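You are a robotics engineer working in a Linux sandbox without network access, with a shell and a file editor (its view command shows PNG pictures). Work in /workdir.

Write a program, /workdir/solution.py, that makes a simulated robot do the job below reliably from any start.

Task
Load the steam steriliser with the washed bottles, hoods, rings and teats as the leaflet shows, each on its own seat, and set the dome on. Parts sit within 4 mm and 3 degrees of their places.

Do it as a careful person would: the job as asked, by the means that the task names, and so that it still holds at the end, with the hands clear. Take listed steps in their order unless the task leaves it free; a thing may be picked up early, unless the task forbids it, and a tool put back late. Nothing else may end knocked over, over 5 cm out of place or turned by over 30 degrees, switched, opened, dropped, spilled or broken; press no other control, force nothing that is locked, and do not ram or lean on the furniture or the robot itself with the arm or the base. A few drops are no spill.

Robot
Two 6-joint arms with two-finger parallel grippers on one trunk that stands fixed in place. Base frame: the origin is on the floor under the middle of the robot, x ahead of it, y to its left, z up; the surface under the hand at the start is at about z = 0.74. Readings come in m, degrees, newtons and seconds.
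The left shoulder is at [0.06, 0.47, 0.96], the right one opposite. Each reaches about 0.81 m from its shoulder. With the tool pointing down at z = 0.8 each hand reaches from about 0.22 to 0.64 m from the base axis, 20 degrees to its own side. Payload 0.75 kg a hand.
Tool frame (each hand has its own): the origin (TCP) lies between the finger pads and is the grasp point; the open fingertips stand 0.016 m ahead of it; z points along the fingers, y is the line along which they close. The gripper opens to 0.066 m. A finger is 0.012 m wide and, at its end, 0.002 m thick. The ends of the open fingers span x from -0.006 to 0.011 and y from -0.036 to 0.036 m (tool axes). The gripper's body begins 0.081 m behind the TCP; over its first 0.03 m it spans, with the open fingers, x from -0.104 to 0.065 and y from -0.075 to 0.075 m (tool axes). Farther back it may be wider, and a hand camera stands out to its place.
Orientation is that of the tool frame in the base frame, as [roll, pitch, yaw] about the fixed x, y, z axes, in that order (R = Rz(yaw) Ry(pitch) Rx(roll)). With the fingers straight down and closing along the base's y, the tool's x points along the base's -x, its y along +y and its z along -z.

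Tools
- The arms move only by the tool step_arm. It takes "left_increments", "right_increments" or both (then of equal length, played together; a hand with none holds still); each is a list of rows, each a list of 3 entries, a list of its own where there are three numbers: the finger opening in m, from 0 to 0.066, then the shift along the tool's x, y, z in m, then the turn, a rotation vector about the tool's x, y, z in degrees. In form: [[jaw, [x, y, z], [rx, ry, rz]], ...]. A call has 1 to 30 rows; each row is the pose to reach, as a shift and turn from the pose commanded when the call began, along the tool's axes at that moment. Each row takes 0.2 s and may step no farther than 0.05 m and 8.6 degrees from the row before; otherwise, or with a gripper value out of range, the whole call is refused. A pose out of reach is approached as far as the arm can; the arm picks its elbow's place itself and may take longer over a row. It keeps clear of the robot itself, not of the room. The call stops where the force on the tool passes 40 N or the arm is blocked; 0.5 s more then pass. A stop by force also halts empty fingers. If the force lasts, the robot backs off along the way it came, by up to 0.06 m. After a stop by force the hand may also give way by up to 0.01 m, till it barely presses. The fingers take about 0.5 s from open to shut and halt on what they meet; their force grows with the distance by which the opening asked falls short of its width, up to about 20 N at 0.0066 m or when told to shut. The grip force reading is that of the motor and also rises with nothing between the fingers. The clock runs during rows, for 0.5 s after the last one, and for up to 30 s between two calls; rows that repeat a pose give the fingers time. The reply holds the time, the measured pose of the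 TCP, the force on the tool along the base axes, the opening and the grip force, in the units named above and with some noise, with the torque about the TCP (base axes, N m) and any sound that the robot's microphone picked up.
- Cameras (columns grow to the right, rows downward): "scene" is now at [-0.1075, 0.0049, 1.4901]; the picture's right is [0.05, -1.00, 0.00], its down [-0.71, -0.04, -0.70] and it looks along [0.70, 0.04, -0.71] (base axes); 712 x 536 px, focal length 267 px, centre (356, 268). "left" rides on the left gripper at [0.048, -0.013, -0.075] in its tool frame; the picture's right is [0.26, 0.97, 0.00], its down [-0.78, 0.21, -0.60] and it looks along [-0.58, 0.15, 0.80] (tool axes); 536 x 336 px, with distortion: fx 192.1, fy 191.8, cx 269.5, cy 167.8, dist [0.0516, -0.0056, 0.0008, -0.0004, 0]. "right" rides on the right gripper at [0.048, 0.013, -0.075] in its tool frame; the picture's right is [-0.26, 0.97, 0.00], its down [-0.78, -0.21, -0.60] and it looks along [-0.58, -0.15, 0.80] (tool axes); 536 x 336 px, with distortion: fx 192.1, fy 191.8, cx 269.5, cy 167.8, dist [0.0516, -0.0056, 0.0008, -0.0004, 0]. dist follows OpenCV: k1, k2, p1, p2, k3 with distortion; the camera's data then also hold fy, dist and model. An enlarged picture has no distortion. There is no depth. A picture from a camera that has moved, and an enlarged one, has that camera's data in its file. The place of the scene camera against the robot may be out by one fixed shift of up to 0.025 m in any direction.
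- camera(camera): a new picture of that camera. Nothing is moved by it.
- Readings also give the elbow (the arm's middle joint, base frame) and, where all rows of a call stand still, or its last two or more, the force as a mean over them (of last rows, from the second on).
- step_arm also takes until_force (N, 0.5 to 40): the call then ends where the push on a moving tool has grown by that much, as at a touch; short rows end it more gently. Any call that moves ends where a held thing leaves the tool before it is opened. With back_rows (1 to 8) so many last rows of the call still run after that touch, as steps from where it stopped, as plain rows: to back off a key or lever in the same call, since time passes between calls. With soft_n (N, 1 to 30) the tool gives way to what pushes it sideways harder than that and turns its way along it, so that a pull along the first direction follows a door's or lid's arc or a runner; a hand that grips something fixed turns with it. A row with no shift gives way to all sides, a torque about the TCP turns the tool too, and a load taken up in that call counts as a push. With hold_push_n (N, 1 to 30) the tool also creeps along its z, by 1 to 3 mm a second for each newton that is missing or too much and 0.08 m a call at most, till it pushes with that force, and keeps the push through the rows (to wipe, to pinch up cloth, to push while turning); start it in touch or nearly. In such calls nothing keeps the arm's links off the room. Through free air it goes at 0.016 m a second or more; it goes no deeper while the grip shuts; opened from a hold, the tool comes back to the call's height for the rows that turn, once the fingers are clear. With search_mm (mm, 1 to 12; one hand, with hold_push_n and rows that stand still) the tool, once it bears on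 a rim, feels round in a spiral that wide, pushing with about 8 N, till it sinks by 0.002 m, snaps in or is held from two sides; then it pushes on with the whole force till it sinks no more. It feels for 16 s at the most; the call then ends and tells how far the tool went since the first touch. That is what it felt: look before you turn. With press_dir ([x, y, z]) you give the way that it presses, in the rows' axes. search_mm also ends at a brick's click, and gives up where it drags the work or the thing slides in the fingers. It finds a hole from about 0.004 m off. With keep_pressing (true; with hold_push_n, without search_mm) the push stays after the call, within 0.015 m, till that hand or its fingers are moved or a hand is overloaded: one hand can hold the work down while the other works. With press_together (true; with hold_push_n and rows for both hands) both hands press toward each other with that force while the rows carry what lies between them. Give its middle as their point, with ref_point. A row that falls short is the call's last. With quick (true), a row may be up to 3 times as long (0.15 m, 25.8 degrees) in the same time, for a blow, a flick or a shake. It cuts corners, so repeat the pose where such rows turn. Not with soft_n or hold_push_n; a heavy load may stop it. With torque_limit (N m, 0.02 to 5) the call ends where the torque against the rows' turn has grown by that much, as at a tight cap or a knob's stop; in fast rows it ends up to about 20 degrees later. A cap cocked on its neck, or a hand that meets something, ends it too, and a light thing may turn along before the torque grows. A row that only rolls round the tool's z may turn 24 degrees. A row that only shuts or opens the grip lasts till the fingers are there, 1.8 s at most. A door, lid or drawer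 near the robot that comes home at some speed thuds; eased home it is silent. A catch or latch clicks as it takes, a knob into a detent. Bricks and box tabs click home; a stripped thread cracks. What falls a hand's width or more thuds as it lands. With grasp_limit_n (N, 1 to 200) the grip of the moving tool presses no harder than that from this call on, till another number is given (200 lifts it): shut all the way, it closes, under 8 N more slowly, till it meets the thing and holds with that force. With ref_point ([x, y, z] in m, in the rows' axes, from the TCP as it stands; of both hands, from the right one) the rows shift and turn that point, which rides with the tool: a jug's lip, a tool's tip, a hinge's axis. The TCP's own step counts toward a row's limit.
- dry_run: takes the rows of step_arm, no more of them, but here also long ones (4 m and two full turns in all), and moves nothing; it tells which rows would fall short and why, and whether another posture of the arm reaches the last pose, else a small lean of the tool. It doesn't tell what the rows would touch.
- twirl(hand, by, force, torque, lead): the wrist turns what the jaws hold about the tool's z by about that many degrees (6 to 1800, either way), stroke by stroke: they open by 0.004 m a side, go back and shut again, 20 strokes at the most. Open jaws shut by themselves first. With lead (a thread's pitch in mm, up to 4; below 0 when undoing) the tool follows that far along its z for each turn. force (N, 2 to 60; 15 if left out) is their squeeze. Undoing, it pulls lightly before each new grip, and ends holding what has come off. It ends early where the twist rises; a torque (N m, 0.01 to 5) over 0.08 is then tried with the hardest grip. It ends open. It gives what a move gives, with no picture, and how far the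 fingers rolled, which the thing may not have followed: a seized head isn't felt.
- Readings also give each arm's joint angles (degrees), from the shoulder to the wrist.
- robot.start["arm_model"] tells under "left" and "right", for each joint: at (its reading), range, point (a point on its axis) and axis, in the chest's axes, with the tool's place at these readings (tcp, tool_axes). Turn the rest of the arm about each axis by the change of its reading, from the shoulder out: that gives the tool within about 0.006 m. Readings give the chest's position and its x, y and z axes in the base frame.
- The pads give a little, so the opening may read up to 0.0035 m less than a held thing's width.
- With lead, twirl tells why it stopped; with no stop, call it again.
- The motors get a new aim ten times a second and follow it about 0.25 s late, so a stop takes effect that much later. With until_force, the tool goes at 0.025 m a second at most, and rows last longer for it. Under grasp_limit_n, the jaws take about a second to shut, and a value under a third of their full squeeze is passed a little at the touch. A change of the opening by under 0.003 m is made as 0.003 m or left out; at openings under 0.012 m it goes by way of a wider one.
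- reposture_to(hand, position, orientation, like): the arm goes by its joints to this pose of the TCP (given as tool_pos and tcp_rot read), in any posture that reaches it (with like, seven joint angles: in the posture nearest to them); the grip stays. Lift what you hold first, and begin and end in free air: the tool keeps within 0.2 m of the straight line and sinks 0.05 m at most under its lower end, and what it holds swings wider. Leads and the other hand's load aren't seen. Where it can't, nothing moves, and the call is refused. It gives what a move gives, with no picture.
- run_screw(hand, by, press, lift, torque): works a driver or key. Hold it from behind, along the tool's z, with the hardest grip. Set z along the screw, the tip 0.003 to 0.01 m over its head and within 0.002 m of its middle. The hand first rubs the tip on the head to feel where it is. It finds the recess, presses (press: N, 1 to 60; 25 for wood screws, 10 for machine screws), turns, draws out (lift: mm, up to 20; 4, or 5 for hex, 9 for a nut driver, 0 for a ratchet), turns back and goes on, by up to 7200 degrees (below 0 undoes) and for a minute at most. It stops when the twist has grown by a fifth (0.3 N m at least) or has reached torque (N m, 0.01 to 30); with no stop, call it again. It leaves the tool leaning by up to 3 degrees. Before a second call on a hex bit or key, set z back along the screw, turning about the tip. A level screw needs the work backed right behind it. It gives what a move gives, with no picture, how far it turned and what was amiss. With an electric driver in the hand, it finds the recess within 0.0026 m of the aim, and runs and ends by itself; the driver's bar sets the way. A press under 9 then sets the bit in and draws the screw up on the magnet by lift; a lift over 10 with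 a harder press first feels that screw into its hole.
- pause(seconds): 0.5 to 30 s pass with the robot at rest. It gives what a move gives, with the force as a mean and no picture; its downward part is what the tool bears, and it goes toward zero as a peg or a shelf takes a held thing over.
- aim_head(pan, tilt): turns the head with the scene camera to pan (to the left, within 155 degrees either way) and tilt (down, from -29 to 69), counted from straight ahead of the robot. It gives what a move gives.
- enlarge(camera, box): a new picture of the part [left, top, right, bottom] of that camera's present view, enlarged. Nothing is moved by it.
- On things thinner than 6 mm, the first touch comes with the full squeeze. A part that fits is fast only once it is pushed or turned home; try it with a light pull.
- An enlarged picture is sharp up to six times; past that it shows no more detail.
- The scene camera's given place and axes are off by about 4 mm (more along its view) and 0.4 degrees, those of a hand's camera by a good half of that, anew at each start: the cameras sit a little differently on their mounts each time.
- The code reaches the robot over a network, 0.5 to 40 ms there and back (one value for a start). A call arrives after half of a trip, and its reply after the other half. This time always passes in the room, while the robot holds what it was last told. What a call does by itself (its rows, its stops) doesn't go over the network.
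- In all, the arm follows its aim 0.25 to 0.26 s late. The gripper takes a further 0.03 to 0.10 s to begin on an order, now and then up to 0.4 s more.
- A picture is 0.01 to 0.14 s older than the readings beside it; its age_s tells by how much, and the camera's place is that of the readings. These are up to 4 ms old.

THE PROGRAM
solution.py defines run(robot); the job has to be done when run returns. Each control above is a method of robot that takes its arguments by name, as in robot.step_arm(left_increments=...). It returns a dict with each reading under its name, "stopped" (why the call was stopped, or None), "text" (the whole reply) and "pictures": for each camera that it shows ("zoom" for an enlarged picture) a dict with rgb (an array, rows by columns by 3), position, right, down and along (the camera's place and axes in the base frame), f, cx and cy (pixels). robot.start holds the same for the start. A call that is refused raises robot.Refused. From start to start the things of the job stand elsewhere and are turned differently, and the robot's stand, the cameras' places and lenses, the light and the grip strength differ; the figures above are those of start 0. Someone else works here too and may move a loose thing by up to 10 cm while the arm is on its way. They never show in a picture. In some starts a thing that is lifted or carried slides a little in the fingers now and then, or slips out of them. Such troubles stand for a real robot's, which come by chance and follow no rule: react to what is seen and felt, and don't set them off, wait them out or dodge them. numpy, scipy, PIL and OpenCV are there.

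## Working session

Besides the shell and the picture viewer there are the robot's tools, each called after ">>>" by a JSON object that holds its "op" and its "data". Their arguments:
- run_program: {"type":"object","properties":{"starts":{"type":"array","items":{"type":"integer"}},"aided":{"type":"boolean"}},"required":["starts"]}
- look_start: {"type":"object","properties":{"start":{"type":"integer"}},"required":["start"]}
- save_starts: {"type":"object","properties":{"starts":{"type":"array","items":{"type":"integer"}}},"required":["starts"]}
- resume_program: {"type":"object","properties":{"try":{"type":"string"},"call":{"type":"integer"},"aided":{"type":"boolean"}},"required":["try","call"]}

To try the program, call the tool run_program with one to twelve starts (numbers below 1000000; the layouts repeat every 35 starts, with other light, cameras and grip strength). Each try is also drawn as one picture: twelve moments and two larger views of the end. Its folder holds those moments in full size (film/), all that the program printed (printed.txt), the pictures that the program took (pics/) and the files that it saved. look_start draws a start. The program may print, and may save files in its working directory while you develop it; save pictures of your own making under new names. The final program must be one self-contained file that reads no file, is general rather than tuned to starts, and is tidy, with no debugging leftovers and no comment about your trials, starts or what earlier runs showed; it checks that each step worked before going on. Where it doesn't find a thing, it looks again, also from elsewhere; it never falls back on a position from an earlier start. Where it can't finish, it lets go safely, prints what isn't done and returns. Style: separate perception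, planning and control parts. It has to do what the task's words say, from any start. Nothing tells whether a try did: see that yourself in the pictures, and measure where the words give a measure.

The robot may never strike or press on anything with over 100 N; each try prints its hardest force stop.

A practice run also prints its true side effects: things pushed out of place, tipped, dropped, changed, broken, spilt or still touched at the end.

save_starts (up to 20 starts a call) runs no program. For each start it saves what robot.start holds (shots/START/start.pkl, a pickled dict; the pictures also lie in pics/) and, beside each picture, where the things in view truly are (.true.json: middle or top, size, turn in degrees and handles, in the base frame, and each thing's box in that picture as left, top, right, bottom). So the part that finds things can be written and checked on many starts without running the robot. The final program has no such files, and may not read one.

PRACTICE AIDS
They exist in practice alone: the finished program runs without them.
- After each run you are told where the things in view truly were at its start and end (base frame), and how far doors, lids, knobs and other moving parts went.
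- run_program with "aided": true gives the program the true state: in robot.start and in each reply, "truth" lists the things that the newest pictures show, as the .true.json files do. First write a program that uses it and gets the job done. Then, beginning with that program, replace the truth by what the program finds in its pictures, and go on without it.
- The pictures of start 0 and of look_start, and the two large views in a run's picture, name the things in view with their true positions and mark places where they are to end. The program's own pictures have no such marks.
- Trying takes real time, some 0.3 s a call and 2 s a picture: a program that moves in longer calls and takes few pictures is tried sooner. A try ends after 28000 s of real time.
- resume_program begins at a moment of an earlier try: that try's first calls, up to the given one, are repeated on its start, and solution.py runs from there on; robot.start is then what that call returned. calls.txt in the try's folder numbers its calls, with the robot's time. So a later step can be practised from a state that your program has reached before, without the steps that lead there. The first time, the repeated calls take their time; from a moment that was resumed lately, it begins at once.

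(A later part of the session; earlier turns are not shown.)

```bash
cd /workdir && cat src/70_job.py
```

```text
# =====================================================================================
# The job
# =====================================================================================

PARKED = {"left": pose([0.25, 0.55, 1.1], DOWN), "right": pose([0.25, -0.5, 1.1], DOWN)}
MOST_SETBACKS = 8


def has_slid(local, planned):
    """Whether a thing sits in the hand so differently that the hand's way has to be planned again."""
    step = difference(inverse(local), inverse(planned))
    return norm(step[:3]) > 5 * MM or norm(step[3:]) > 5


class Job:
    def __init__(self, robot):
        self.room = Room()
        self.arms = [Arm(robot, side) for side in SIDES]
        self.eyes = Eyes(robot, self.arms, self.room)
        self.planner = Planner(self.arms, self.room)

    def travel(self, arm, goal):
        """Go by a clear way to a pose over the goal; tells whether the reach allowed that."""
        margin = TRAVEL_MARGIN + 2 * max(arm.uncertainty(arm.tool.place), arm.uncertainty(goal))
        for sink in (0, max(arm.tool.position[2] - goal[2, 3], 0)):
            path, whole = self.planner.route(arm, raised(arm.tool.place, -sink), goal, margin,
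                                             arm.held, arm.held and inverse(arm.held.local))
            if whole:
                break
        arm.follow(path, FAST)
        return whole

    def park(self, arm):
        if miss(arm.tool.place, PARKED[arm.side])[0] > 50:
            self.travel(arm, PARKED[arm.side])

    def approach(self, arm, goal, unsure=None):
        """Come to hover over the goal, with looks on the way until the hand's place is sure.

        A thing that may have been moved serves as a landmark only where the others are not enough.
        """
        for attempt in range(6):
            arrived = self.travel(arm, goal)
            picture = self.eyes.look(arm, unsure if attempt < 2 else None)
            if self.eyes.strays and not arm.held:
                raise Setback("a loose thing is not seen where it was, and may be in the way")
            if arrived and arm.uncertainty(goal) < 3 * MM:
                return picture
        if not arm.held:
            arm.forget_calibration()
        raise Setback(f"the {arm.side} hand could not get its bearings")

    def take_bearings(self, arm, kind):
        """Look from one place after another until it is known where the hand truly is."""
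        for lookout in self.planner.lookouts(arm, kind):
            if arm.calibration.lost:
                self.travel(arm, lookout)
                self.eyes.look(arm)

    def rehearse(self, move):
        """Get the hand's bearings at the goal while it is empty, as a wide load will block its camera's view."""
        goal = move.goal @ move.grip
        if move.thing.kind.count == 1 and move.arm.uncertainty(goal) > 1.6 * MM:
            self.approach(move.arm, goal @ pose([0, 0, -60 * MM]))
            self.approach(move.arm, goal)

    def pick(self, move):
        arm, thing = move.arm, move.thing

        def sight(picture, shift):
            if not self.eyes.refit(thing, picture, standing_doubt(thing, shift)):
                raise Setback(f"the {thing.kind.name} is not where it was")

        self.room.relabel(thing, move.start)
        sight(self.approach(arm, self.planner.viewpoint(move), thing), 3)
        self.approach(arm, thing.place @ move.grip, thing)
        above = max(arm.tool.position[2] - (thing.place @ move.grip)[2, 3], 0)
        arm.bring(arm.tool, raised(thing.place @ move.grip, above), [2, 5, 2, 2])
        arm.bring(arm.tool, thing.place @ move.grip, [1.5, 1.5, 1.5, 2])
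        sight(self.eyes.look(arm, thing), 1.5)
        if np.any(miss(arm.tool.place, thing.place @ move.grip) > [1.3, 1.5, 1.5, 2]):
            arm.bring(arm.tool, thing.place @ move.grip, [1.3, 1.5, 1.5, 2])
        arm.grasp(thing)
        arm.follow([raised(arm.tool.place, (thing.kind.handling.lift + 5) * MM)])
        self.check_grip(arm, self.eyes.look(arm))

    def check_grip(self, arm, picture):
        if not (arm.feels(arm.held.kind) and self.eyes.see_in_hand(arm, picture)):
            raise Setback(f"the {arm.held.kind.name} is not seen in the hand")

    def line_up(self, arm, goal, sideways):
        """Bring the held thing to a pose, and correct until the pictures show it there; False if it rises in the fingers."""
        tolerances = np.array([sideways, 1.5, 1.2, 2])
        for _ in range(4):
            arm.bring(arm.held, goal, tolerances * 0.7)
            before = arm.held.position[2]
            self.check_grip(arm, self.eyes.look(arm))
            if arm.held.position[2] > before + 5 * MM:
                return False
            if np.all(miss(arm.held.place, goal) < tolerances):
                break
        return np.all(miss(arm.held.place, goal) < 2 * tolerances)

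    def lower(self, arm, goal):
        """Bring the held thing down to its goal by stages; tells whether it got there."""
        arm.bring(arm.held, raised(goal, arm.held.position[2] - goal[2, 3]), [2, 5, 2, 2])
        stages = arm.held.kind.handling.stages
        return all(self.line_up(arm, raised(goal, height * MM), sideways) for height, sideways in stages)

    def kept_up(self, move, carrier):
        """The move, with its goal following what a new look shows of the seat's carrier."""
        goal = inverse(carrier.place) @ move.goal
        if not self.eyes.confirm(carrier, self.eyes.close_up(carrier)):
            raise Setback(f"the {carrier.kind.name} is not where it was")
        return move._replace(goal=carrier.place @ goal)

    def carry(self, move):
        """Bring the held thing to its goal, which is turned and approached anew whenever it has slid; tells that goal."""
        arm, grip, goal = move.arm, inverse(move.grip), move.goal
        for _ in range(4):
            if has_slid(arm.held.local, grip):
                grip, goal = arm.held.local, self.planner.turned_for_grip(arm, goal)
                if goal is None:
                    break
            self.check_grip(arm, self.approach(arm, goal @ inverse(arm.held.local)))
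            if not has_slid(arm.held.local, grip) and self.lower(arm, goal):
                return goal
        raise Setback(f"the {arm.held.kind.name} does not go to its place in this grip")

    def put(self, arm, goal):
        """Let go of the held thing, and see that it stays at its goal."""
        thing = arm.held
        arm.release()
        thing.local = goal
        pictures = [self.eyes.look(arm, thing)] + ([self.eyes.close_up(thing)] if thing.kind is DOME else [])
        fit = self.eyes.see_at_rest(thing, *pictures)
        if support(fit) > 0.35:
            thing.local = fit.local
        self.room.settle(thing)
        self.travel(arm, arm.tool.place)
        if not (support(fit) > 0.35 and thing.sits_on(goal)):
            raise Setback(f"the {thing.kind.name} is not seen to sit where it was put")

    def put_back(self, arm):
        """Set the held thing down where it was taken from, without relying on the cameras."""
        try:
            self.travel(arm, arm.taken_from @ inverse(arm.held.local))
            arm.bring(arm.held, raised(arm.taken_from, arm.held.position[2] - arm.taken_from[2, 3]), [2, 5, 2, 2])
            arm.bring(arm.held, raised(arm.taken_from, 1.5 * MM), [2, 1.5, 2, 2], tries=2)
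        finally:
            arm.release()

    def stand_back(self):
        """Put back what the hands hold, and take them out of the way."""
        for arm in self.arms:
            if arm.held and arm.feels(arm.held.kind):
                self.put_back(arm)
            elif arm.held:
                self.room.remove(arm.held)
                arm.release()
            self.park(arm)

    def search(self, kind):
        """Look for missing things with the hands' cameras."""
        for arm in self.arms:
            for lookout in self.planner.lookouts(arm, kind):
                if self.eyes.missing(kind):
                    self.travel(arm, lookout)
                    self.eyes.find(kind, self.eyes.look(arm))
            self.park(arm)

    def do_step(self, kind):
        """Seat all things of one kind."""
        self.search(kind)
        while self.room.free_seats(kind):
            if not self.room.loose(kind):
                raise Setback(f"a {kind.name} is not to be found")
            seat, carrier = self.planner.next_seat(kind)
            move = self.planner.next_move(self.room.loose(kind), seat)
            if move is None:
                raise Setback(f"there is no way to bring a {kind.name} to its seat")
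            for arm in self.arms:
                if arm is not move.arm:
                    self.park(arm)
            move.arm.jaw = open_width(kind)
            self.take_bearings(move.arm, kind)
            self.rehearse(move)
            self.pick(move)
            self.put(move.arm, self.carry(self.kept_up(move, carrier)))

    def left_to_do(self):
        return sum(count for _, count in self.room.undone())

    def run(self):
        """Work through the leaflet, and give up only after many setbacks with no headway between them."""
        setbacks, least_left = 0, self.left_to_do()
        while setbacks < MOST_SETBACKS:
            try:
                self.stand_back()
                self.eyes.survey()
                if not self.room.undone():
                    print("The steriliser is loaded and its dome is on.")
                    return
                self.do_step(self.room.undone()[0][0])
            except Setback as setback:
                print(f"Setback: {setback}.")
                setbacks = 1 if self.left_to_do() < least_left else setbacks + 1
                least_left = min(least_left, self.left_to_do())
        with contextlib.suppress(Setback):
            self.stand_back()
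        print("Not done:", ", ".join(f"{count} x {kind.name}" for kind, count in self.room.undone()))


def run(robot):
    Job(robot).run()
```

```bash
cd /workdir && cat src/00_head.py src/10_geometry.py src/20_outline.py src/25_things.py
```

```text
"""Load the steam steriliser as its leaflet shows: hoods, bottles, upper rack, rings, teats, dome.

Perception fits the edges of known shapes to the pictures; planning chooses grips and routes by
reach and clearance; control makes up for the joints' friction and for the error of their readings.
Poses are 4 x 4 matrices, lengths are in m (shapes in mm) and angles in degrees.
"""
import contextlib
import functools
import itertools
import math
from collections import Counter, namedtuple

import cv2
import numpy as np
from scipy.linalg import block_diag
from scipy.spatial.transform import Rotation


# =====================================================================================
# Geometry
# =====================================================================================

MM = 0.001
UP = np.array([0.0, 0.0, 1.0])


def norm(vector):
    return float(np.linalg.norm(vector))


def wrap(angle, period=360.0):
    return (angle + period / 2) % period - period / 2


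def polar(radius, angle, height=0.0):
    return np.array([radius * math.cos(math.radians(angle)), radius * math.sin(math.radians(angle)), height])


def bearing(vector):
    return math.degrees(math.atan2(vector[1], vector[0]))


def rot(vector):
    """Rotation matrix of a rotation vector."""
    return cv2.Rodrigues(np.radians(np.asarray(vector, float)))[0]


def rot_vector(matrix):
    return np.degrees(Rotation.from_matrix(matrix).as_rotvec())


def pose(position=(0, 0, 0), rotation=None):
    matrix = np.eye(4)
    matrix[:3, 3] = position
    if rotation is not None:
        matrix[:3, :3] = rotation
    return matrix


def upright(position, yaw=0.0):
    return pose(position, rot([0, 0, yaw]))


def inverse(matrix):
    return pose(-matrix[:3, :3].T @ matrix[:3, 3], matrix[:3, :3].T)


def apply(matrix, points):
    return np.asarray(points) @ matrix[:3, :3].T + matrix[:3, 3]


def raised(matrix, height):
    return pose(matrix[:3, 3] + height * UP, matrix[:3, :3])


def twisted(matrix, change):
    """The pose after a shift and a turn about its own origin, both in the outer frame's axes."""
    return pose(matrix[:3, 3] + change[:3], rot(change[3:]) @ matrix[:3, :3])


def difference(a, b):
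    """The twist that leads from pose b to pose a."""
    return np.r_[a[:3, 3] - b[:3, 3], rot_vector(a[:3, :3] @ b[:3, :3].T)]


def between(start, end, share):
    return twisted(start, difference(end, start) * share)


def miss(place, goal):
    """How far a pose is from a goal: sideways and in height (mm), in tilt and in yaw."""
    step = difference(goal, place)
    return np.array([norm(step[:2]) / MM, abs(step[2]) / MM, norm(step[3:5]), abs(step[5])])


def doubt(shift=0.0, height=0.0, tilt=0.0, yaw=0.0):
    """Columns of the twists by which a pose may be off, at one standard deviation (mm, degrees)."""
    spreads = np.array([shift * MM, shift * MM, height * MM, tilt, tilt, yaw])
    return np.diag(spreads)[:, spreads > 0]


def about(point, twists):
    """The same twists, turning about a point that lies so far from the origin."""
    return np.r_[twists[:3] + np.cross(point, np.radians(twists[3:]), axis=0), twists[3:]]


def tilt_of(matrix):
    return math.degrees(math.acos(np.clip(matrix[2, 2], -1, 1)))


def levelled(matrix):
    """The pose turned by the least angle that makes its z axis point up."""
    axis = np.cross(matrix[:3, 2], UP)
    return twisted(matrix, np.r_[0, 0, 0, axis / max(norm(axis), 1e-9) * tilt_of(matrix)])


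class Frame:
    """A pose that may ride on another frame."""

    squash = 1.0        # how far a grip has narrowed it along its y axis

    def __init__(self, local, parent=None):
        self.local, self.parent = local, parent

    @property
    def place(self):
        return self.local if self.parent is None else self.parent.place @ self.local

    @property
    def position(self):
        return self.place[:3, 3]

    def attach(self, parent):
        self.local = self.place if parent is None else inverse(parent.place) @ self.place
        self.parent = parent


# =====================================================================================
# Shapes: the edges that a thing shows to a camera, and what it hides
# =====================================================================================

# An edge is told by a contrast: weights of log red, green and blue, and the step that counts as sure.
GREEN, PURPLE, LILAC, AMBER, SLATE, WHITE, DARK, BRIGHT, LINE = range(9)
CONTRASTS = np.array([
    [-1.0, 1.0, 0.0, 0.12],
    [0.0, -1.0, 1.0, 0.16],
    [0.0, -1.0, 1.0, 0.08],
    [1.0, 0.0, -1.0, 0.35],
    [-1.0, 0.0, 1.0, 0.30],
    [1.0, -1.0, 0.0, 0.16],
    [-0.33, -0.34, -0.33, 0.35],
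    [0.33, 0.34, 0.33, 0.25],
    [0.33, 0.34, 0.33, 0.10],
])
Edges = namedtuple("Edges", "points tangents outward kinds facing")


def revolve(radial, axial, angles):
    return np.stack(np.broadcast_arrays(radial * np.cos(angles), radial * np.sin(angles), axial), -1)


def spread(length, spacing):
    count = max(1, int(length / spacing + 0.5))
    return (np.arange(count) + 0.5) / count


class Circle:
    """A circular edge round a vertical axis; `outward` is (radial, axial) and points off the colour."""

    def __init__(self, radius, height, kind, outward=(1, 0), centre=(0, 0), spacing=3, face=(0, 1)):
        angles = 2 * np.pi * spread(2 * np.pi * radius, spacing)
        self.points = (revolve(radius, height, angles) + [*centre, 0]) * MM
        self.tangents = revolve(1.0, 0.0, angles + np.pi / 2)
        self.outward = revolve(*outward, angles)
        self.face = revolve(*face, angles)
        self.kinds = np.full(len(angles), kind)

    def edges(self, eye):
        facing = np.sum(self.face * (eye - self.points), 1) > 0
        return Edges(self.points, self.tangents, self.outward, self.kinds, facing)


class Lathe:
    """Outline of a turned shape. The profile (radius, height in mm) runs outward, up and inward."""

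    def __init__(self, profile, kind, centre=(0, 0), spacing=3):
        self.profile = np.array(profile, float) * MM
        self.centre = np.array([*centre, 0.0]) * MM
        self.kind = kind
        steps = np.diff(self.profile, axis=0)
        lengths = np.linalg.norm(steps, axis=1)
        normals = np.c_[steps[:, 1], -steps[:, 0]] / lengths[:, None]
        corners = []
        for i in range(1, len(steps)):
            if steps[i - 1, 0] * steps[i, 1] > steps[i - 1, 1] * steps[i, 0]:
                angles = 2 * np.pi * spread(2 * np.pi * self.profile[i, 0], spacing * MM)
                corners.append([revolve(*self.profile[i], angles), revolve(1.0, 0.0, angles + np.pi / 2),
                                revolve(*normals[i - 1], angles), revolve(*normals[i], angles)])
        self.corners = [np.concatenate(column) for column in zip(*corners)]
        self.walls = np.array([[*(self.profile[i] + share * steps[i]), *normals[i], side]
                               for i in np.flatnonzero(normals[:, 0] > 0.05)
                               for share in spread(lengths[i], spacing * MM) for side in (-1, 1)])

    def edges(self, eye):
        eye = eye - self.centre
        points, tangents, before, after = self.corners
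        grazed = (np.sum(before * (eye - points), 1) > 0) != (np.sum(after * (eye - points), 1) > 0)
        radius, height, radial, axial, side = self.walls.T
        cosine = (radial * radius - axial * (eye[2] - height)) / (radial * max(math.hypot(*eye[:2]), 1e-6))
        angles = math.atan2(eye[1], eye[0]) + side * np.arccos(np.clip(cosine, -1, 1))
        points = np.r_[points, revolve(radius, height, angles)] + self.centre
        return Edges(points, np.r_[tangents, revolve(-axial, radial, angles)],
                     np.r_[before + after, revolve(radial, axial, angles)],
                     np.full(len(points), self.kind), np.r_[grazed, np.abs(cosine) < 0.95])


class Block:
    """Outline of a square shape. The profile is (half width, height) in mm, from the bottom up."""

    def __init__(self, profile, kind, spacing=2):
        self.kind = kind
        profile = np.array([(0, profile[0][1]), *profile, (0, profile[-1][1])], float)
        steps = np.diff(profile, axis=0)
        normals = np.c_[steps[:, 1], -steps[:, 0]] / np.linalg.norm(steps, axis=1, keepdims=True)
        rows = []
        for side in np.arange(4) * np.pi / 2:
            def corner(level, turn):
                return revolve(profile[level, 0] * math.sqrt(2), profile[level, 1], side + turn * np.pi / 4)

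            for i in range(1, len(profile) - 1):
                face = revolve(*normals[i], side)
                rows.append([corner(i, -1), corner(i, 1), revolve(*normals[i - 1], side), face])
                if i < len(profile) - 2:
                    rows.append([corner(i, 1), corner(i + 1, 1), face, revolve(*normals[i], side + np.pi / 2)])
        self.samples = np.array([[(start + share * (end - start)) * MM, (end - start) / norm(end - start), one, other]
                                 for start, end, one, other in rows for share in spread(norm(end - start), spacing)])

    def edges(self, eye):
        points, tangents, one, other = np.moveaxis(self.samples, 1, 0)
        grazed = (np.sum(one * (eye - points), 1) > 0) != (np.sum(other * (eye - points), 1) > 0)
        return Edges(points, tangents, one + other, np.full(len(points), self.kind), grazed)


class Wire:
    """Straight edges, each given as (start, end, outward) in mm."""

    def __init__(self, segments, kind, spacing=1.5):
        self.kind = kind
        self.samples = np.array([[(start + share * (end - start)) * MM, (end - start) / norm(end - start), outward]
                                 for start, end, outward in np.array(segments, float)
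                                 for share in spread(norm(end - start), spacing)])

    def edges(self, eye):
        points, tangents, outward = np.moveaxis(self.samples, 1, 0)
        return Edges(points, tangents, outward, np.full(len(points), self.kind), np.ones(len(points), bool))


def solid(profile, centre=(0, 0), hollow=False):
    """Rows (x, y, z0, z1, r0, r1, hollow) of the cone frusta under a profile."""
    return [[*centre, z0, z1, r0, r1, hollow] for (r0, z0), (r1, z1) in zip(profile, profile[1:]) if z1 > z0]


def hidden_by(frusta, points, eye):
    """Which of the points cannot be seen from the eye for the frusta."""
    x, y, z0, z1, r0, r1, hollow = frusta.T[:, None, :]
    ray = eye - points
    rise = np.where(np.abs(ray[:, 2:]) < 1e-9, 1e-9, ray[:, 2:])
    skin = 1.5 * MM / np.linalg.norm(ray, axis=1, keepdims=True)
    enter, leave = np.sort([(z0 - points[:, 2:]) / rise, (z1 - points[:, 2:]) / rise], axis=0)
    enter, leave = np.maximum(enter, skin), np.minimum(leave, 1.0)
    slope = (r1 - r0) / (z1 - z0)
    radius = r0 + slope * (points[:, 2:] - z0) - 0.4 * MM * (1 - hollow)
    dx, dy = points[:, :1] - x, points[:, 1:2] - y
    a = ray[:, :1] ** 2 + ray[:, 1:2] ** 2 - (slope * rise) ** 2
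    b = dx * ray[:, :1] + dy * ray[:, 1:2] - radius * slope * rise
    nearest = np.clip(-b / np.where(a > 1e-12, a, 1e-12), enter, leave)
    depth = np.array([(a * t + 2 * b) * t + dx**2 + dy**2 - radius**2 for t in (enter, nearest, leave)])
    return ((enter < leave) & (depth.min(0) < 0) & ((hollow == 0) | (depth.max(0) > 0))).any(1)


class Shape:
    """What a thing looks like. Opaque frusta hide all edges, clear ones those of other things."""

    def __init__(self, features, opaque=(), clear=()):
        self.features = features
        self.opaque, self.body = (np.array(rows, float).reshape(-1, 7) * ([MM] * 6 + [1])
                                  for rows in (opaque, [*opaque, *clear]))
        points = np.r_[self.edges(np.array([1.0, 0.0, 1.0])).points, self.body[:, [4, 1, 2]], self.body[:, [5, 1, 3]]]
        self.middle = (points[:, 2].min() + points[:, 2].max()) / 2 * UP
        self.radius = np.linalg.norm(points - self.middle, axis=1).max()

    def edges(self, eye):
        return Edges(*(np.concatenate(column) for column in zip(*(each.edges(eye) for each in self.features))))


# =====================================================================================
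# The things of the job (mm, from each thing's foot)
# =====================================================================================

TABLE = 0.74
TRAY_FLOOR, TRAY_HALF = 4.0, 157.0
FLOOR = 60.2                    # the steriliser's floor
FLANGE = FLOOR + 98.0           # the ledge on its post
PADS = [polar(71.43, angle)[:2] for angle in range(0, 360, 90)]
PEGS = [polar(71.43, angle)[:2] for angle in range(45, 360, 90)]
DISCS = [polar(63, angle)[:2] for angle in range(0, 360, 90)]
COLLARS = [polar(65, angle)[:2] for angle in range(45, 360, 90)]

# shape: all edges; mark: the round ones, to search by; bulk: cylinders (x, y, z0, z1, r) to keep clear of;
# radius: of its footprint; period: the turn after which it looks the same (0 if round).
Kind = namedtuple("Kind", "name shape mark bulk radius period count handling")
# width, height: where the fingers take it; squeeze: N; lift: how far it must rise to be free of its seat;
# stages: (height over the seat, sideways tolerance) at which it is lined up on the way down; soft: it gives in a grip;
# depth: how much deeper than usual it goes between the fingers.
Handling = namedtuple("Handling", "width height squeeze lift stages soft depth", defaults=[False, 0])


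def make_kind(name, shape, bulk, handling=None, mark=None, period=0, count=4):
    bulk = np.array(bulk, float) * MM
    return Kind(name, shape, mark or shape, bulk, bulk[:, 4].max(), period, count, handling)


def tray_kind():
    floor = [(0, 0, 0, TRAY_FLOOR, 1.3 * TRAY_HALF)]
    lip = [(*(rot([0, 0, turn]) @ [TRAY_HALF, along, 0])[:2], 0, 11, 5)
           for turn in range(0, 360, 90) for along in range(-152, 153, 8)]
    pegs = [(112, y, 0, 34, 6) for y in range(-111, 112, 74)]
    return make_kind("tray", Shape([Block([(158.4, 0), (159.6, 11)], SLATE, 6)]), floor + lip + pegs, period=90, count=1)


def steriliser_kind():
    pad = [(0, 0), (20.38, 0), (20.38, 5.1), (17.3, 8.1), (0, 8.1)]
    peg = [(0, 0), (13.44, 0), (13.44, 7.2), (4.85, 20.5), (3.9, 50), (0, 50)]
    post = [(0, 0), (8.8, 0), (8.8, 85.7), (19.83, 96), (19.83, 98), (0, 98)]
    turned = [([(r, FLOOR + z) for r, z in profile], centre)
              for profile, centres in ((pad, PADS), (peg, PEGS), (post, [(0, 0)])) for centre in centres]
    rim = [Circle(111.97, FLOOR + 8, BRIGHT, spacing=6), Circle(107.07, FLOOR + 8, BRIGHT, (-1, 0), spacing=6)]
    features = [*rim, Block([(6, FLANGE), (6, FLOOR + 120), (3, FLOOR + 125)], GREEN, 1.5),
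                *(Circle(20.5 + 10.61 * i, FLOOR, LINE, spacing=6) for i in range(8)),
                *(Lathe(profile, GREEN, centre) for profile, centre in turned)]
    opaque = [*solid([(107.07, FLOOR), (107.07, FLOOR + 8)], hollow=True), *solid([(6, FLANGE), (6, 180)]),
              *solid([(110, 0), (110, FLOOR - 1)]), *(row for profile, centre in turned for row in solid(profile, centre))]
    bulk = [(0, 0, 0, FLOOR + 8, 116), (0, 0, FLOOR, 185, 8.8), (0, 0, FLOOR, FLANGE, 20),
            *((*centre, FLOOR, FLOOR + 50, 5) for centre in PEGS), *((*centre, FLOOR, FLOOR + 15, 12) for centre in PEGS)]
    mark = Shape([Circle(107.07, FLOOR + 8, WHITE, (-1, 0)), rim[0], Lathe(turned[-1][0], GREEN)])
    return make_kind("steriliser", Shape(features, opaque), bulk, mark=mark, period=90, count=1)


def rack_kind():
    plate = [(0, 0), (90, 0), (90, 4), (0, 4)]
    disc = [(0, 4), (17.9, 4), (17.9, 9), (15.1, 12), (0, 12)]
    collar = [(13, 4), (15.93, 4), (15.93, 9.6), (12, 9.6), (12, 4), (13, 4)]
    features = [Lathe(plate, GREEN, spacing=5), Block([(11.9, 4), (11.9, 45)], DARK), Block([(6.7, 45), (6.7, 45.01)], DARK),
                *(Lathe(disc, WHITE, centre) for centre in DISCS), *(Lathe(collar, WHITE, centre) for centre in COLLARS)]
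    opaque = [*solid(plate), *solid([(12, 4), (12, 44)]), *(row for centre in DISCS for row in solid(disc, centre))]
    bulk = [(0, 0, 0, 4, 90), (0, 0, 4, 45, 14), *((*centre, 4, 12, 18) for centre in DISCS),
            *((*centre, 4, 9.7, 16) for centre in COLLARS)]
    return make_kind("rack", Shape(features, opaque), bulk, Handling(23.8, 32, 200, 29, [(34, 1.2), (12, 1.0), (2, 2.0)]),
                     Shape(features[:1]), period=90, count=1)


def dome_kind():
    band = [(104, 0), (105.8, 0), (105.8, 14), (102.8, 14), (102.8, 0), (104, 0)]
    knob = [(0, 160), (13.65, 160), (16.7, 184), (15, 187), (0, 187)]
    shape = Shape([Lathe(band, GREEN, spacing=6), Lathe(knob, GREEN, spacing=2)], solid(knob))
    stages = [(160, 3.0), (110, 2.0), (96, 1.2), (52, 1.5), (12, 1.5), (2, 2.5)]
    bulk = [(0, 0, 0, 160, 106), (0, 0, 160, 187, 16.9)]
    return make_kind("dome", shape, bulk, Handling(32, 175, 200, 152, stages, depth=5), count=1)


def hood_kind():
    features = [Circle(24.7, 0, PURPLE, (1, -1), face=(1, 0)), Circle(24.7, 8.8, PURPLE, (-1, 1), face=(1, 0)),
                Circle(24.7, 8.8, LILAC, (1, 1), spacing=6, face=(-1, 0.01)),
                Circle(22.1, 8.8, LILAC, (-1, 0), spacing=6, face=(-1, 0.01))]
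    shape = Shape(features, clear=solid([(24.7, 0), (23.5, 30), (14, 47)]))
    return make_kind("hood", shape, [(0, 0, 0, 36, 25), (0, 0, 36, 47, 20)], Handling(49, 22, 10, 9, [(11, 1.5), (1.5, 2.3)]),
                     Shape(features[:2]))


def bottle_kind():
    features = [Circle(radius, height, PURPLE, (0, way), face=(1, 0))
                for radius, height, way in ((25.7, 21.9, -1), (26.55, 32.5, 1), (26.55, 82.9, -1), (26.55, 87.7, 1))]
    shape = Shape(features, clear=solid([(17.5, 0), (17.5, 14), (26.5, 27), (26.5, 92)]))
    return make_kind("bottle", shape, [(0, 0, 0, 20, 19), (0, 0, 20, 92, 26.5)],
                     Handling(53, 76, 12, 54, [(58, 3.0), (16, 1.5), (2, 2.0)]))


def ring_kind():
    profile = [(0, 0), (23.25, 0), (23.25, 11), (21.3, 11), (21.3, 19.5), (20.45, 20.4), (0, 20.4)]
    shape = Shape([Lathe(profile, PURPLE), Circle(13.67, 20.4, BRIGHT, (-1, 0))], solid(profile))
    return make_kind("ring", shape, [(0, 0, 0, 20.4, 23.25)], Handling(46.5, 10, 12, 9, [(11, 1.5), (1.5, 2.3)]))


def teat_kind():
    profile = [(0, 3.65), (18.25, 3.65), (18.25, 6.3), (12.2, 6.3), (12.2, 18.4), (11.5, 20), (4.9, 27.5), (4.95, 34.3),
               (5.73, 37.7), (3.7, 41.3), (0, 42)]
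    bulk = [(0, 0, 0, 6.3, 18.25), (0, 0, 6.3, 23, 12.2), (0, 0, 23, 42, 6)]
    return make_kind("teat", Shape([Lathe(profile, AMBER, spacing=2)], solid(profile)), bulk,
                     Handling(24.4, 16, 8, 5, [(6, 0.9), (1, 1.6)], soft=True))


TRAY, STERILISER, RACK, DOME = tray_kind(), steriliser_kind(), rack_kind(), dome_kind()
HOOD, BOTTLE, RING, TEAT = hood_kind(), bottle_kind(), ring_kind(), teat_kind()

# The leaflet's steps: what is placed, what carries its seats, where these lie, and the height of its foot.
LEAFLET = [
    (HOOD, STERILISER, PADS, FLOOR),
    (BOTTLE, STERILISER, PEGS, FLOOR),
    (RACK, STERILISER, [(0, 0)], FLANGE),
    (RING, RACK, DISCS, 4.0),
    (TEAT, RACK, COLLARS, 6.0),
    (DOME, STERILISER, [(0, 0)], FLOOR),
]
SEATED = np.array([3.2, 2.5, 3.0, 2.5])     # the most that a thing may miss its seat by, as `miss` tells it


class Thing(Frame):
    """A thing in the room; it rides on a hand while held and on its carrier once seated."""

    def __init__(self, kind, local, parent=None, shape=None):
        super().__init__(local, parent)
        self.kind, self.shape = kind, shape or kind.shape

    def sits_on(self, seat):
        off = inverse(seat) @ self.place
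        turn = abs(wrap(bearing(off[:3, 0]), self.kind.period)) if self.kind.period else 0.0
        return bool(np.all([norm(off[:2, 3]) / MM, abs(off[2, 3]) / MM, tilt_of(off), turn] < SEATED))


class Room(list):
    """The things whose places are known."""

    def of_kind(self, kind):
        return [thing for thing in self if thing.kind is kind]

    def ground(self, position):
        """The point of the table, or of the tray's floor, under a position."""
        on_tray = any(np.abs(apply(inverse(tray.place), position)[:2]).max() < TRAY_HALF * MM for tray in self.of_kind(TRAY))
        return np.array([*position[:2], TABLE + on_tray * TRAY_FLOOR * MM])

    def is_taken(self, position, radius):
        return any(norm(position[:2] - thing.position[:2]) < 0.8 * (radius + thing.kind.radius)
                   for thing in self if thing.kind is not TRAY)

    def seats(self, kind):
        """The poses in which things of this kind are to end, each with its carrier."""
        return [(carrier.place @ pose(np.array([*spot, height]) * MM), carrier)
                for placed, carrying, spots, height in LEAFLET if placed is kind
                for carrier in self.of_kind(carrying) for spot in spots]

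    def is_seated(self, thing):
        return any(thing.sits_on(seat) for seat, _ in self.seats(thing.kind))

    def riders(self, carrier):
        return [thing for thing in self if thing.parent is carrier]

    def relabel(self, thing, place):
        """Describe a thing by another pose in which it looks the same; what rides on it stays where it is."""
        places = {rider: rider.place for rider in self.riders(thing)}
        thing.parent, thing.local = None, place
        for rider in places:
            rider.local = inverse(place) @ places[rider]

    def is_covered(self, thing):
        """Whether the thing is seated under the rack or the dome."""
        steps = [kind for kind, *_ in LEAFLET]
        return self.is_seated(thing) and any(self.is_seated(cover) for kind in (RACK, DOME) for cover in self.of_kind(kind)
                                             if steps.index(kind) > steps.index(thing.kind))

    def is_loose(self, thing):
        return thing.kind.handling is not None and not self.is_seated(thing)

    def loose(self, kind):
        return list(filter(self.is_loose, self.of_kind(kind)))

    def free_seats(self, kind):
        return [(seat, carrier) for seat, carrier in self.seats(kind)
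                if not any(thing.sits_on(seat) for thing in self.of_kind(kind))]

    def undone(self):
        """For each step of the leaflet that is not finished: the kind and how many of it are not seated."""
        counts = [(kind, kind.count - sum(map(self.is_seated, self.of_kind(kind)))) for kind, *_ in LEAFLET]
        return [(kind, count) for kind, count in counts if count]

    def settle(self, thing):
        """Let a thing that was seen on a seat, or upright on the ground, rest level there; a seated one rides along."""
        thing.attach(None)
        yaw = bearing(thing.place[:3, 0])
        ground = upright([*thing.position[:2], TABLE] if thing.kind is TRAY else self.ground(thing.position), yaw)
        for seat, carrier in [(ground, None), *self.seats(thing.kind)]:
            if thing.sits_on(seat):
                thing.local = upright([*thing.position[:2], seat[2, 3]], yaw)
                thing.attach(carrier)
```

```bash
cd /workdir && cat src/27_robot.py src/30_fitting.py
```

```text
# =====================================================================================
# The robot: its hand, its joints, and the errors of both
# =====================================================================================

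SIDES = ("left", "right")
WIDE_OPEN = 0.066
PAD = np.array([3.5, 0.0, 12.0]) * MM       # where the fingers touch what they hold, in the tool's frame
DOWN = np.diag([-1.0, 1.0, -1.0])
# The hand as stacks of rectangles (z, x0, x1, y0, y1) in mm; a finger's y counts outward from the opening.
FINGER = [(16, -1.6, 8.6, 0, 2.2), (-30, -17.6, 19, 4.4, 21), (-50, -25, 31, 6, 29), (-81, -20, 24, 6, 29)]
HAND_BODY = [
    [(-81, -18, 20, -75, 75), (-104, -20, 22, -75, 75)],
    [(-81, -18, 20, -42, 42), (-104, -34, 36, -42, 42)],
    [(-104, -32, 32, -32, 32), (-230, -32, 32, -32, 32)],
    [(-96, -108, -30, -23, 23), (-145, -113, -30, -23, 23)],
]
HAND_CAMERA = [(-68, 46, 60, 5, 23), (-80, 42, 66, 4, 25), (-100, 30, 58, 4, 25)]      # mirrored on the left hand


def tool_axes(yaw, tilt):
    """Fingers down, closing level, and pointing by `tilt` toward the bearing `yaw`."""
    return rot([0, 0, yaw]) @ rot([0, -tilt, 0]) @ DOWN


def tool_yaw(place):
    return bearing(place[:3, 1]) - 90


def prisms(stack):
    corners = [[(x, y, z) for x in (x0, x1) for y in (y0, y1)] for z, x0, x1, y0, y1 in stack]
    return [np.array([lower, upper], float) * MM for lower, upper in zip(corners, corners[1:])]


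def finger_prisms(opening):
    return [(prism + [0, opening / 2, 0]) * [1, side, 1] for prism in prisms(FINGER) for side in (-1, 1)]


def hand_prisms(side, opening):
    camera = [prism * [1, -1 if side == "left" else 1, 1] for prism in prisms(HAND_CAMERA)]
    return finger_prisms(opening) + camera + [prism for stack in HAND_BODY for prism in prisms(stack)]


@functools.lru_cache(maxsize=None)
def hand_points(side, opening, spacing=10 * MM):
    """Points over the surface of the hand."""
    points = []
    for prism in hand_prisms(side, opening):
        corners = prism.reshape(2, 2, 2, 3)
        counts = [2 + int(np.abs(np.diff(corners, axis=axis)).max() / spacing) for axis in range(3)]
        shares = np.stack(np.meshgrid(*(np.linspace(0, 1, count) for count in counts)), -1).reshape(-1, 3)
        shares = shares[np.any(shares % 1 == 0, 1)]
        weights = np.stack([1 - shares, shares], -1)
        points.append(np.einsum("ni,nj,nk,ijkc->nc", weights[:, 0], weights[:, 1], weights[:, 2], corners))
    return np.concatenate(points)


def fingertip_shape(opening):
    """The edges of the fingers' ends as the hand's own camera sees them."""
    edges = [((-17.6, 4.35, -30), (-1.6, 0, 15), (-1, 0, 0)), ((-0.6, 0, 16), (7.6, 0, 15.9), (0, 0, 1)),
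             ((8.6, 2.2, 15), (13.8, 12.6, -10), (1, 0.5, 0.3))]
    out = np.array([[0, 1, 0], [0, 1, 0], [0, 0, 0]]) * opening / 2 / MM
    return Shape([Wire([(np.array(edge) + out) * [1, side, 1] for edge in edges for side in (-1, 1)], DARK)])


class Chain:
    """The joints of one arm: turret, shoulder, elbow, forearm roll, wrist pitch and wrist roll."""

    OFFSETS = np.array([[0, 0, 0], [0, 0, 0], [0.0595, 0, 0.3], [0, 0, 0.2], [0, 0, 0.1], [0, 0, 0.1047]])
    HAND, UPPER, FORE = 0.1997, math.hypot(0.0595, 0.3), 0.3
    MASSES = [(1, (0.02, 0, 0.2), 0.8), (2, (0, 0, 0.1), 0.33), (3, (0, 0, 0.06), 0.41), (4, (0, 0, 0.04), 0.12),
              (5, (-0.015, 0, -0.015), 0.55)]
    USUAL_TORQUES = np.array([1.0, 6.0, 3.0, 0.5, 0.5, 0.1])

    def __init__(self, side, start):
        model, used = start["arm_model"][side], [0, 1, 3, 4, 5, 6]
        self.shoulder = np.array(model["point"][1]) + start["chest position"]
        self.limits = np.array(model["range"], float)[used]
        self.sign = math.copysign(1, model["axis"][0][2])
        self.axes = np.array([[0, 0, self.sign], [0, 1, 0], [0, 1, 0], [0, 0, self.sign], [0, 1, 0], [0, 0, self.sign]])

    def links(self, joints):
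        """The poses of the six links and of the tool."""
        links = [pose(self.shoulder)]
        for offset, axis, angle in zip(self.OFFSETS, self.axes, joints):
            links.append(links[-1] @ pose(offset, rot(axis * angle)))
        return np.array(links[1:] + [links[-1] @ pose([0, 0, self.HAND - self.OFFSETS[-1, 2]])])

    def stretch(self, place):
        """Distance from the shoulder to the wrist."""
        return norm(place[:3, 3] - self.HAND * place[:3, 2] - self.shoulder)

    def joints(self, place):
        """Joint angles for a pose of the tool, elbow up; a pose out of reach gives a straight arm."""
        wrist = place[:3, 3] - self.HAND * place[:3, 2] - self.shoulder
        bend = math.acos(np.clip((wrist @ wrist - self.UPPER**2 - self.FORE**2) / (2 * self.UPPER * self.FORE), -1, 1))
        lean = (math.atan2(math.hypot(*wrist[:2]), wrist[2])
                - math.atan2(self.FORE * math.sin(bend), self.UPPER + self.FORE * math.cos(bend)))
        crank = math.atan2(self.OFFSETS[2, 0], self.OFFSETS[2, 2])
        rest = (rot([0, 0, bearing(wrist)]) @ rot([0, math.degrees(lean + bend), 0])).T @ place[:3, :3]
        return np.degrees([self.sign * math.atan2(wrist[1], wrist[0]), lean - crank, bend + crank,
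                           self.sign * math.atan2(rest[1, 2], rest[0, 2]), math.acos(np.clip(rest[2, 2], -1, 1)),
                           self.sign * math.atan2(rest[2, 1], -rest[2, 0])])

    @staticmethod
    def cramped(joints, slack=0.0):
        """Whether the wrist is so straight, or so far bent back, that the forearm would have to whirl."""
        return joints[4] < 13 + slack or abs(joints[3]) > 128 - slack

    def joint_axes(self, links):
        return np.einsum("jab,jb->ja", links[:6, :3, :3], self.axes)

    def loads(self, links):
        """Gravity's torque on each joint, as a share of what is usual for that joint."""
        moments = np.zeros((6, 3))
        for link, centre, mass in self.MASSES:
            moments[:link + 1] += 9.81 * mass * (apply(links[link], centre) - links[:link + 1, :3, 3])
        axes = self.joint_axes(links)
        return (moments[:, 0] * axes[:, 1] - moments[:, 1] * axes[:, 0]) / self.USUAL_TORQUES


class Calibration:
    """Kalman filter for how far the hand truly lies from where the motors read it.

    Its unknowns have unit variance: a small shift and turn of every link, an offset, a sag and a wobble of
    every joint, and a rest that holds only near the posture in which it was seen.
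    """

    BASE, LINK, REST = doubt(15, 15, 0.4, 0.5), doubt(1.5, 1.5, 0.3, 0.3), doubt(1.0, 1.0, 0.2, 0.2)
    OFFSET, SAG, WOBBLE = 2.0, np.array([0, 1.0, 1.0, 1.0, 1.0, 0.3]), 0.7
    REST_FADES_OVER = 40.0

    def __init__(self, chain):
        self.chain = chain
        self.seen_at = np.zeros(6)
        size = self.slopes(self.seen_at).shape[1]
        self.mean, self.covariance, self.lost = np.zeros(size), np.eye(size), True

    def slopes(self, joints):
        """The twist of the tool that each unknown causes."""
        links = self.chain.links(joints)
        frames = np.r_[[pose(self.chain.shoulder)], links]
        levers = np.radians(links[-1, :3, 3] - frames[:, :3, 3])
        spatial = np.zeros((len(frames), 6, 6))
        spatial[:, :3, :3] = spatial[:, 3:, 3:] = frames[:, :3, :3]
        spatial[:, :3, 3:] = np.cross(frames[:, :3, :3], levers[:, :, None], axis=1)
        turns = np.einsum("jab,jb->aj", spatial[1:7, :, 3:], self.chain.axes)
        gains = (self.OFFSET, self.SAG * self.chain.loads(links),
                 self.WOBBLE * np.sin(np.radians(joints)), self.WOBBLE * np.cos(np.radians(joints)))
        return np.hstack([spatial[0] @ self.BASE, *(spatial[1:] @ self.LINK), *(turns * gain for gain in gains), self.REST])

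    def belief(self, joints):
        """Mean and covariance of the unknowns in this posture."""
        keep = np.ones(len(self.mean))
        keep[-6:] = 0.98 * math.exp(-norm(joints - self.seen_at) / self.REST_FADES_OVER)
        return self.mean * keep, self.covariance * np.outer(keep, keep) + np.diag(1 - keep**2)

    def error(self, joints):
        return self.slopes(joints) @ self.belief(joints)[0]

    def doubt(self, joints):
        slopes = self.slopes(joints)
        return np.linalg.cholesky(slopes @ self.belief(joints)[1] @ slopes.T)

    def learn(self, joints, fit):
        """Take in a fit of the tool's pose that was made with doubt(joints) as its unknowns."""
        mean, covariance = self.belief(joints)
        gain = covariance @ np.linalg.solve(self.doubt(joints), self.slopes(joints)).T
        self.mean = mean + gain @ fit.change
        self.covariance = covariance - gain @ (np.eye(6) - fit.covariance) @ gain.T
        self.seen_at, self.lost = joints, False


class Friction:
    """Kalman filters for how far each joint comes to rest from its command, by load and way of travel."""

    FIRST_GUESS = [[0, 0, -0.15, 0], [0, 0.6, -0.2, -0.4], [0, 0, -0.2, -0.2],
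                   [0, 0.3, -0.25, 0], [0, -0.6, -0.25, 0], [0, 0, -0.3, 0]]
    SPREADS = np.array([0.5, 0.5, 0.15, 0.2])
    SCATTER = np.array([0.06, 0.15, 0.2, 0.2, 0.2, 0.2])

    def __init__(self):
        self.mean = np.array(self.FIRST_GUESS, float)
        self.covariance = np.tile(np.diag(self.SPREADS**2), (6, 1, 1))

    @staticmethod
    def features(loads, ways):
        return np.stack([np.ones(6), loads, ways, ways * np.abs(loads)], 1)

    def lag(self, loads, ways):
        return np.sum(self.mean * self.features(loads, ways), 1)

    def learn(self, loads, ways, lag, travel):
        for j, features in enumerate(self.features(loads, ways)):
            drift = self.SCATTER[j] * (0.5 + min(travel / 20, 1.0))
            self.covariance[j] += np.diag([drift, 0.1 * drift, 0.2 * drift, 0]) ** 2
            if ways[j]:
                gain = self.covariance[j] @ features / (features @ self.covariance[j] @ features + self.SCATTER[j] ** 2)
                self.mean[j] += gain * (lag[j] - self.mean[j] @ features)
                self.covariance[j] -= np.outer(gain, features @ self.covariance[j])


# =====================================================================================
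# Perception: fitting shapes to pictures
# =====================================================================================

EDGE_NOISE = 1.0    # pixels; generous, since neighbouring edge points err alike
Fit = namedtuple("Fit", "local change covariance spread found expected")


def camera_pose(data):
    axes = np.array([data["right"], data["down"], data["along"]]).T
    return pose(data["position"], Rotation.from_matrix(axes).as_matrix())


class Picture:
    """A picture with its lens and the frame of the camera that took it."""

    def __init__(self, data, camera):
        self.camera = camera
        self.rgb = cv2.GaussianBlur(np.asarray(data["rgb"], np.float32), (0, 0), 0.7)
        self.size = np.array(self.rgb.shape[1::-1])
        self.focal = np.array([data["f"], data.get("fy", data["f"])], float)
        self.centre = np.array([data["cx"], data["cy"]], float) - 0.5
        self.distortion = np.array(data.get("dist", np.zeros(5)), float)
        self.covered = np.zeros(self.rgb.shape[:2], np.uint8)

    def project(self, points):
        """Pixels of points given in the camera's frame."""
        flat = points[..., :2] / np.maximum(points[..., 2:], 1e-3)
        if self.distortion.any():
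            x, y = np.moveaxis(flat, -1, 0)
            k1, k2, p1, p2, k3 = self.distortion
            r2 = np.minimum(x * x + y * y, 4.0)
            gain = 1 + r2 * (k1 + r2 * (k2 + r2 * k3))
            flat = np.stack([x * gain + 2 * p1 * x * y + p2 * (r2 + 2 * x * x),
                             y * gain + p1 * (r2 + 2 * y * y) + 2 * p2 * x * y], -1)
        return flat * self.focal + self.centre

    def sample(self, pixels):
        """Colours at a two-dimensional array of pixel places."""
        return cv2.remap(self.rgb, pixels.astype(np.float32), None, cv2.INTER_LINEAR, borderMode=cv2.BORDER_REPLICATE)

    def shows(self, pixels, border=3):
        inside = np.all((pixels >= border) & (pixels <= self.size - 1 - border), -1)
        column, row = np.moveaxis(np.clip(pixels, 0, self.size - 1).astype(int), -1, 0)
        return inside & (self.covered[row, column] == 0)

    def cover(self, points):
        """Leave out the part of the picture behind a convex body."""
        points = apply(inverse(self.camera.place), points)
        points = points[points[:, 2] > 5 * MM]
        if len(points) > 2:
            hull = cv2.convexHull(np.clip(self.project(points), -9000, 9000).astype(np.int32))
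            cv2.fillConvexPoly(self.covered, hull, 1)
            cv2.polylines(self.covered, [hull], True, 1, 5)


def in_line(one, other, eye):
    """Whether two things may overlap as seen from the eye."""
    rays = [apply(thing.place, thing.shape.middle) - eye for thing in (one, other)]
    lengths = [norm(ray) for ray in rays]
    widths = [math.asin(1.2 * thing.shape.radius / length) if length > 1.2 * thing.shape.radius else math.pi
              for thing, length in zip((one, other), lengths)]
    return math.acos(np.clip(rays[0] @ rays[1] / lengths[0] / lengths[1], -1, 1)) < sum(widths)


class Outline:
    """The edge points of a thing that a picture should show, with the other things in the way."""

    def __init__(self, picture, thing, others=(), most=None):
        self.picture, self.thing = picture, thing
        place, eye = self.place(), picture.camera.position
        own_eye = np.linalg.inv(place)[:3, 3]
        edges = thing.shape.edges(own_eye)
        index = np.flatnonzero(edges.facing)
        seen = apply(place, edges.points[index])
        index = index[(seen[:, 2] > 10 * MM) & picture.shows(picture.project(seen))]
        index = index[~hidden_by(thing.shape.opaque, edges.points[index], own_eye)]
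        for other in others:
            if len(index) and other is not thing and in_line(thing, other, eye):
                into = inverse(other.place)
                index = index[~hidden_by(other.shape.body, apply(into @ thing.place, edges.points[index]), apply(into, eye))]
        if most and len(index) > most:
            index = index[np.linspace(0, len(index) - 1, most).astype(int)]
        self.points, self.kinds = edges.points[index], edges.kinds[index]
        self.pixels = self.project()
        along, out = (picture.project(apply(place, self.points + 0.1 * MM * way[index])) - self.pixels
                      for way in (edges.tangents, edges.outward))
        normals = along[:, ::-1] * [1, -1] / np.maximum(np.linalg.norm(along, axis=1, keepdims=True), 1e-9)
        self.normals = normals * np.where(np.sum(normals * out, 1, keepdims=True) < 0, -1, 1)

    def __len__(self):
        return len(self.points)

    def place(self):
        return inverse(self.picture.camera.place) @ self.thing.place * [1, self.thing.squash, 1, 1]

    def project(self):
        return self.picture.project(apply(self.place(), self.points))

    def evidence(self, pixels, gap=2.0):
        """How well (-1 to 1) the colours either side of each edge point agree, for rows of shifted outlines."""
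        weights = CONTRASTS[self.kinds]
        inner, outer = (self.picture.sample(pixels + side * gap * self.normals) + 8 for side in (-1, 1))
        step = np.einsum("mnc,nc->mn", np.log(inner / outer), (weights[:, :3] / weights[:, 3:]).astype(np.float32))
        return np.clip(step, -1, 1) * (self.kinds != LINE) * self.picture.shows(pixels)

    def match(self, reach):
        """Look across each edge for the like edge in the picture: its offset in pixels and how sure it is."""
        step = 0.5 if reach <= 6 else 1.0
        gap, half = int(2 / step), int(1 / step)
        offsets = np.arange(-int(reach / step) - gap - 1, int(reach / step) + gap + 2) * step
        sideways = self.normals[:, None, ::-1] * [1, -1]
        track = self.pixels[:, None] + offsets[:, None] * self.normals[:, None]
        colours = sum(self.picture.sample(track + side * sideways) for side in (-1, 0, 1)) / 3
        weights = CONTRASTS[self.kinds]
        level = np.sum(np.log(colours + 8) * weights[:, None, :3], -1) / weights[:, 3:]
        before, here, after = level[:, :-2 * gap], level[:, gap:-gap], level[:, 2 * gap:]
        slope = np.linalg.norm(colours[:, 2 * half:] - colours[:, :-2 * half], axis=2)[:, gap - half:half - gap]
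        line = (self.kinds == LINE)[:, None]
        strength = np.where(line, before + after - 2 * here, slope)
        sure = np.clip(np.where(line, np.minimum(before, after) - here, before - after), 0, 1)
        offsets = offsets[gap + 1:-gap - 1]
        left, mid, right = strength[:, :-2], strength[:, 1:-1], strength[:, 2:]
        sure = sure[:, 1:-1] * ((mid >= left) & (mid > right))
        merit = sure * np.sqrt(np.maximum(mid, 0)) * np.exp(-0.7 * (offsets / reach) ** 2)
        pick = np.arange(len(merit)), merit.argmax(1)
        bend = np.maximum(2 * mid[pick] - left[pick] - right[pick], 1e-6)
        return offsets[pick[1]] + step * np.clip((right[pick] - left[pick]) / (2 * bend), -0.5, 0.5), sure[pick]


def rough_change(outlines, slopes, start):
    """Search a grid along the unknowns that move the outlines most; also tells the grid's step in pixels."""
    stacked = np.concatenate(slopes)
    _, sizes, ways = np.linalg.svd(stacked.reshape(-1, stacked.shape[2]) / math.sqrt(len(stacked)), full_matrices=False)
    count = min(3, int(np.sum(sizes > 1.5)))
    if count == 0:
        return start, 0.0
    step = max(2.0, (np.prod(5 * sizes[:count]) / 4000) ** (1 / count))
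    axes = [np.arange(-int(2.5 * size / step + 0.5), int(2.5 * size / step + 0.5) + 1) * step / size for size in sizes[:count]]
    shifts = (np.stack(np.meshgrid(*axes), -1).reshape(-1, count) - ways[:count] @ start) @ ways[:count]
    score = sum(outline.evidence(outline.pixels + np.einsum("nak,mk->mna", slope, shifts), max(2.0, 0.7 * step)).sum(1)
                for outline, slope in zip(outlines, slopes))
    return start + shifts[np.argmax(score / len(stacked) - 0.01 * np.sum((start + shifts) ** 2, 1))], step


def robust_update(across, offsets, sure, change, scale):
    """The step of the unknowns that best explains the edges' offsets, heeding outliers little; with its information."""
    update = np.zeros(len(change))
    for width in (2 * scale, 1.5 * scale, scale, scale):
        weight = sure**2 / (1 + ((offsets - across @ update) / width) ** 2) ** 2 / max(EDGE_NOISE, scale) ** 2
        information = across.T @ (weight[:, None] * across) + np.eye(len(change))
        update = np.linalg.solve(information, across.T @ (weight * offsets) - change)
    return update, information


def locate(frame, unknowns, pictures, shown, others, start=None):
    """Fit a frame (a thing, or what carries the camera) so that the things `shown` match the pictures.

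    `unknowns` are the twists by which the frame may be off; a seventh row is its squash. The frame itself is left
    as it was. The fit tells, for each thing shown, how many edge points were expected and how many were found.
    """
    home, squash, size = frame.local, frame.squash, unknowns.shape[1]

    def linearise(change, most=None):
        outlines, moves = None, []
        for twist in (change + 1e-3 * np.eye(size + 1, size, -1)) @ unknowns.T:
            frame.local, frame.squash = twisted(home, twist[:6]), squash + twist[6:].sum()
            if outlines is None:
                outlines = list(filter(len, (Outline(picture, thing, others, most) for picture in pictures for thing in shown)))
            else:
                moves.append([(outline.project() - outline.pixels) / 1e-3 for outline in outlines])
        frame.local, frame.squash = home, squash
        return outlines, [np.stack(move, -1) for move in zip(*moves)]

    found, expected = Counter(), Counter()
    nothing = Fit(home, np.zeros(size), np.eye(size), np.linalg.norm(unknowns, axis=1), found, expected)
    change = nothing.change if start is None else start
    outlines, slopes = linearise(change, max(20, 200 // max(len(shown), 1)))
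    if not outlines:
        return nothing
    change, step = rough_change(outlines, slopes, change)
    for reach in [reach for reach in (18, 12, 8) if reach < 3 * step] + [5, 3, 2]:
        for _ in range(3):
            outlines, slopes = linearise(change)
            if not outlines:
                return nothing
            offsets, sure = np.concatenate([outline.match(reach) for outline in outlines], axis=1)
            across = np.concatenate([np.einsum("nak,na->nk", slope, o.normals) for o, slope in zip(outlines, slopes)])
            update, information = robust_update(across, offsets, sure, change, max(0.5, reach / 4))
            change = change + update
            if np.sqrt(np.mean((across @ update) ** 2)) < reach / 6:
                break
    hits = (sure > 0.4) & (np.abs(offsets - across @ update) < 1.2)
    for outline, hit in zip(outlines, np.split(hits, np.cumsum([len(outline) for outline in outlines]))):
        found[outline.thing] += int(hit[outline.kinds != LILAC].sum())
        expected[outline.thing] += int(np.sum(outline.kinds != LILAC))
    covariance = np.linalg.inv(information)
    return Fit(twisted(home, unknowns[:6] @ change), change, covariance, np.sqrt(np.diag(unknowns @ covariance @ unknowns.T)),
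               found, expected)


def support(fit):
    """The share of the expected edge points that a fit found."""
    return sum(fit.found.values()) / max(sum(fit.expected.values()), 12)


def scan(picture, kind, region, height, rotation=None, coarseness=1, tile=20):
    """Places in a region (x0, y0, x1, y1) where the picture looks like a thing of this kind, best first."""
    xs, ys = (np.arange(region[axis], region[axis + 2], 3 * MM * coarseness) for axis in (0, 1))
    score = np.zeros((len(xs), len(ys)), np.float32)
    into = inverse(picture.camera.place)
    for i, j in itertools.product(range(0, len(xs), tile), range(0, len(ys), tile)):
        spots = np.stack(np.meshgrid(xs[i:i + tile], ys[j:j + tile], [height], indexing="ij"), -1).reshape(-1, 3)
        probe = Thing(kind, pose(spots.mean(0), rotation), shape=kind.mark)
        outline = Outline(picture, probe, most=48)
        if len(outline) >= 12:
            points = apply(outline.place(), outline.points) + ((spots - probe.position) @ into[:3, :3].T)[:, None]
            block = score[i:i + tile, j:j + tile]
            evidence = outline.evidence(picture.project(points), 2.5 * coarseness)
            block[:] = evidence.sum(1).reshape(block.shape) / max(len(outline), 30)
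    peaks = np.argwhere((score >= cv2.dilate(score, np.ones((7, 7)))) & (score > 0.2))
    return sorted(((float(score[i, j]), pose([xs[i], ys[j], height], rotation)) for i, j in peaks), key=lambda peak: -peak[0])
```

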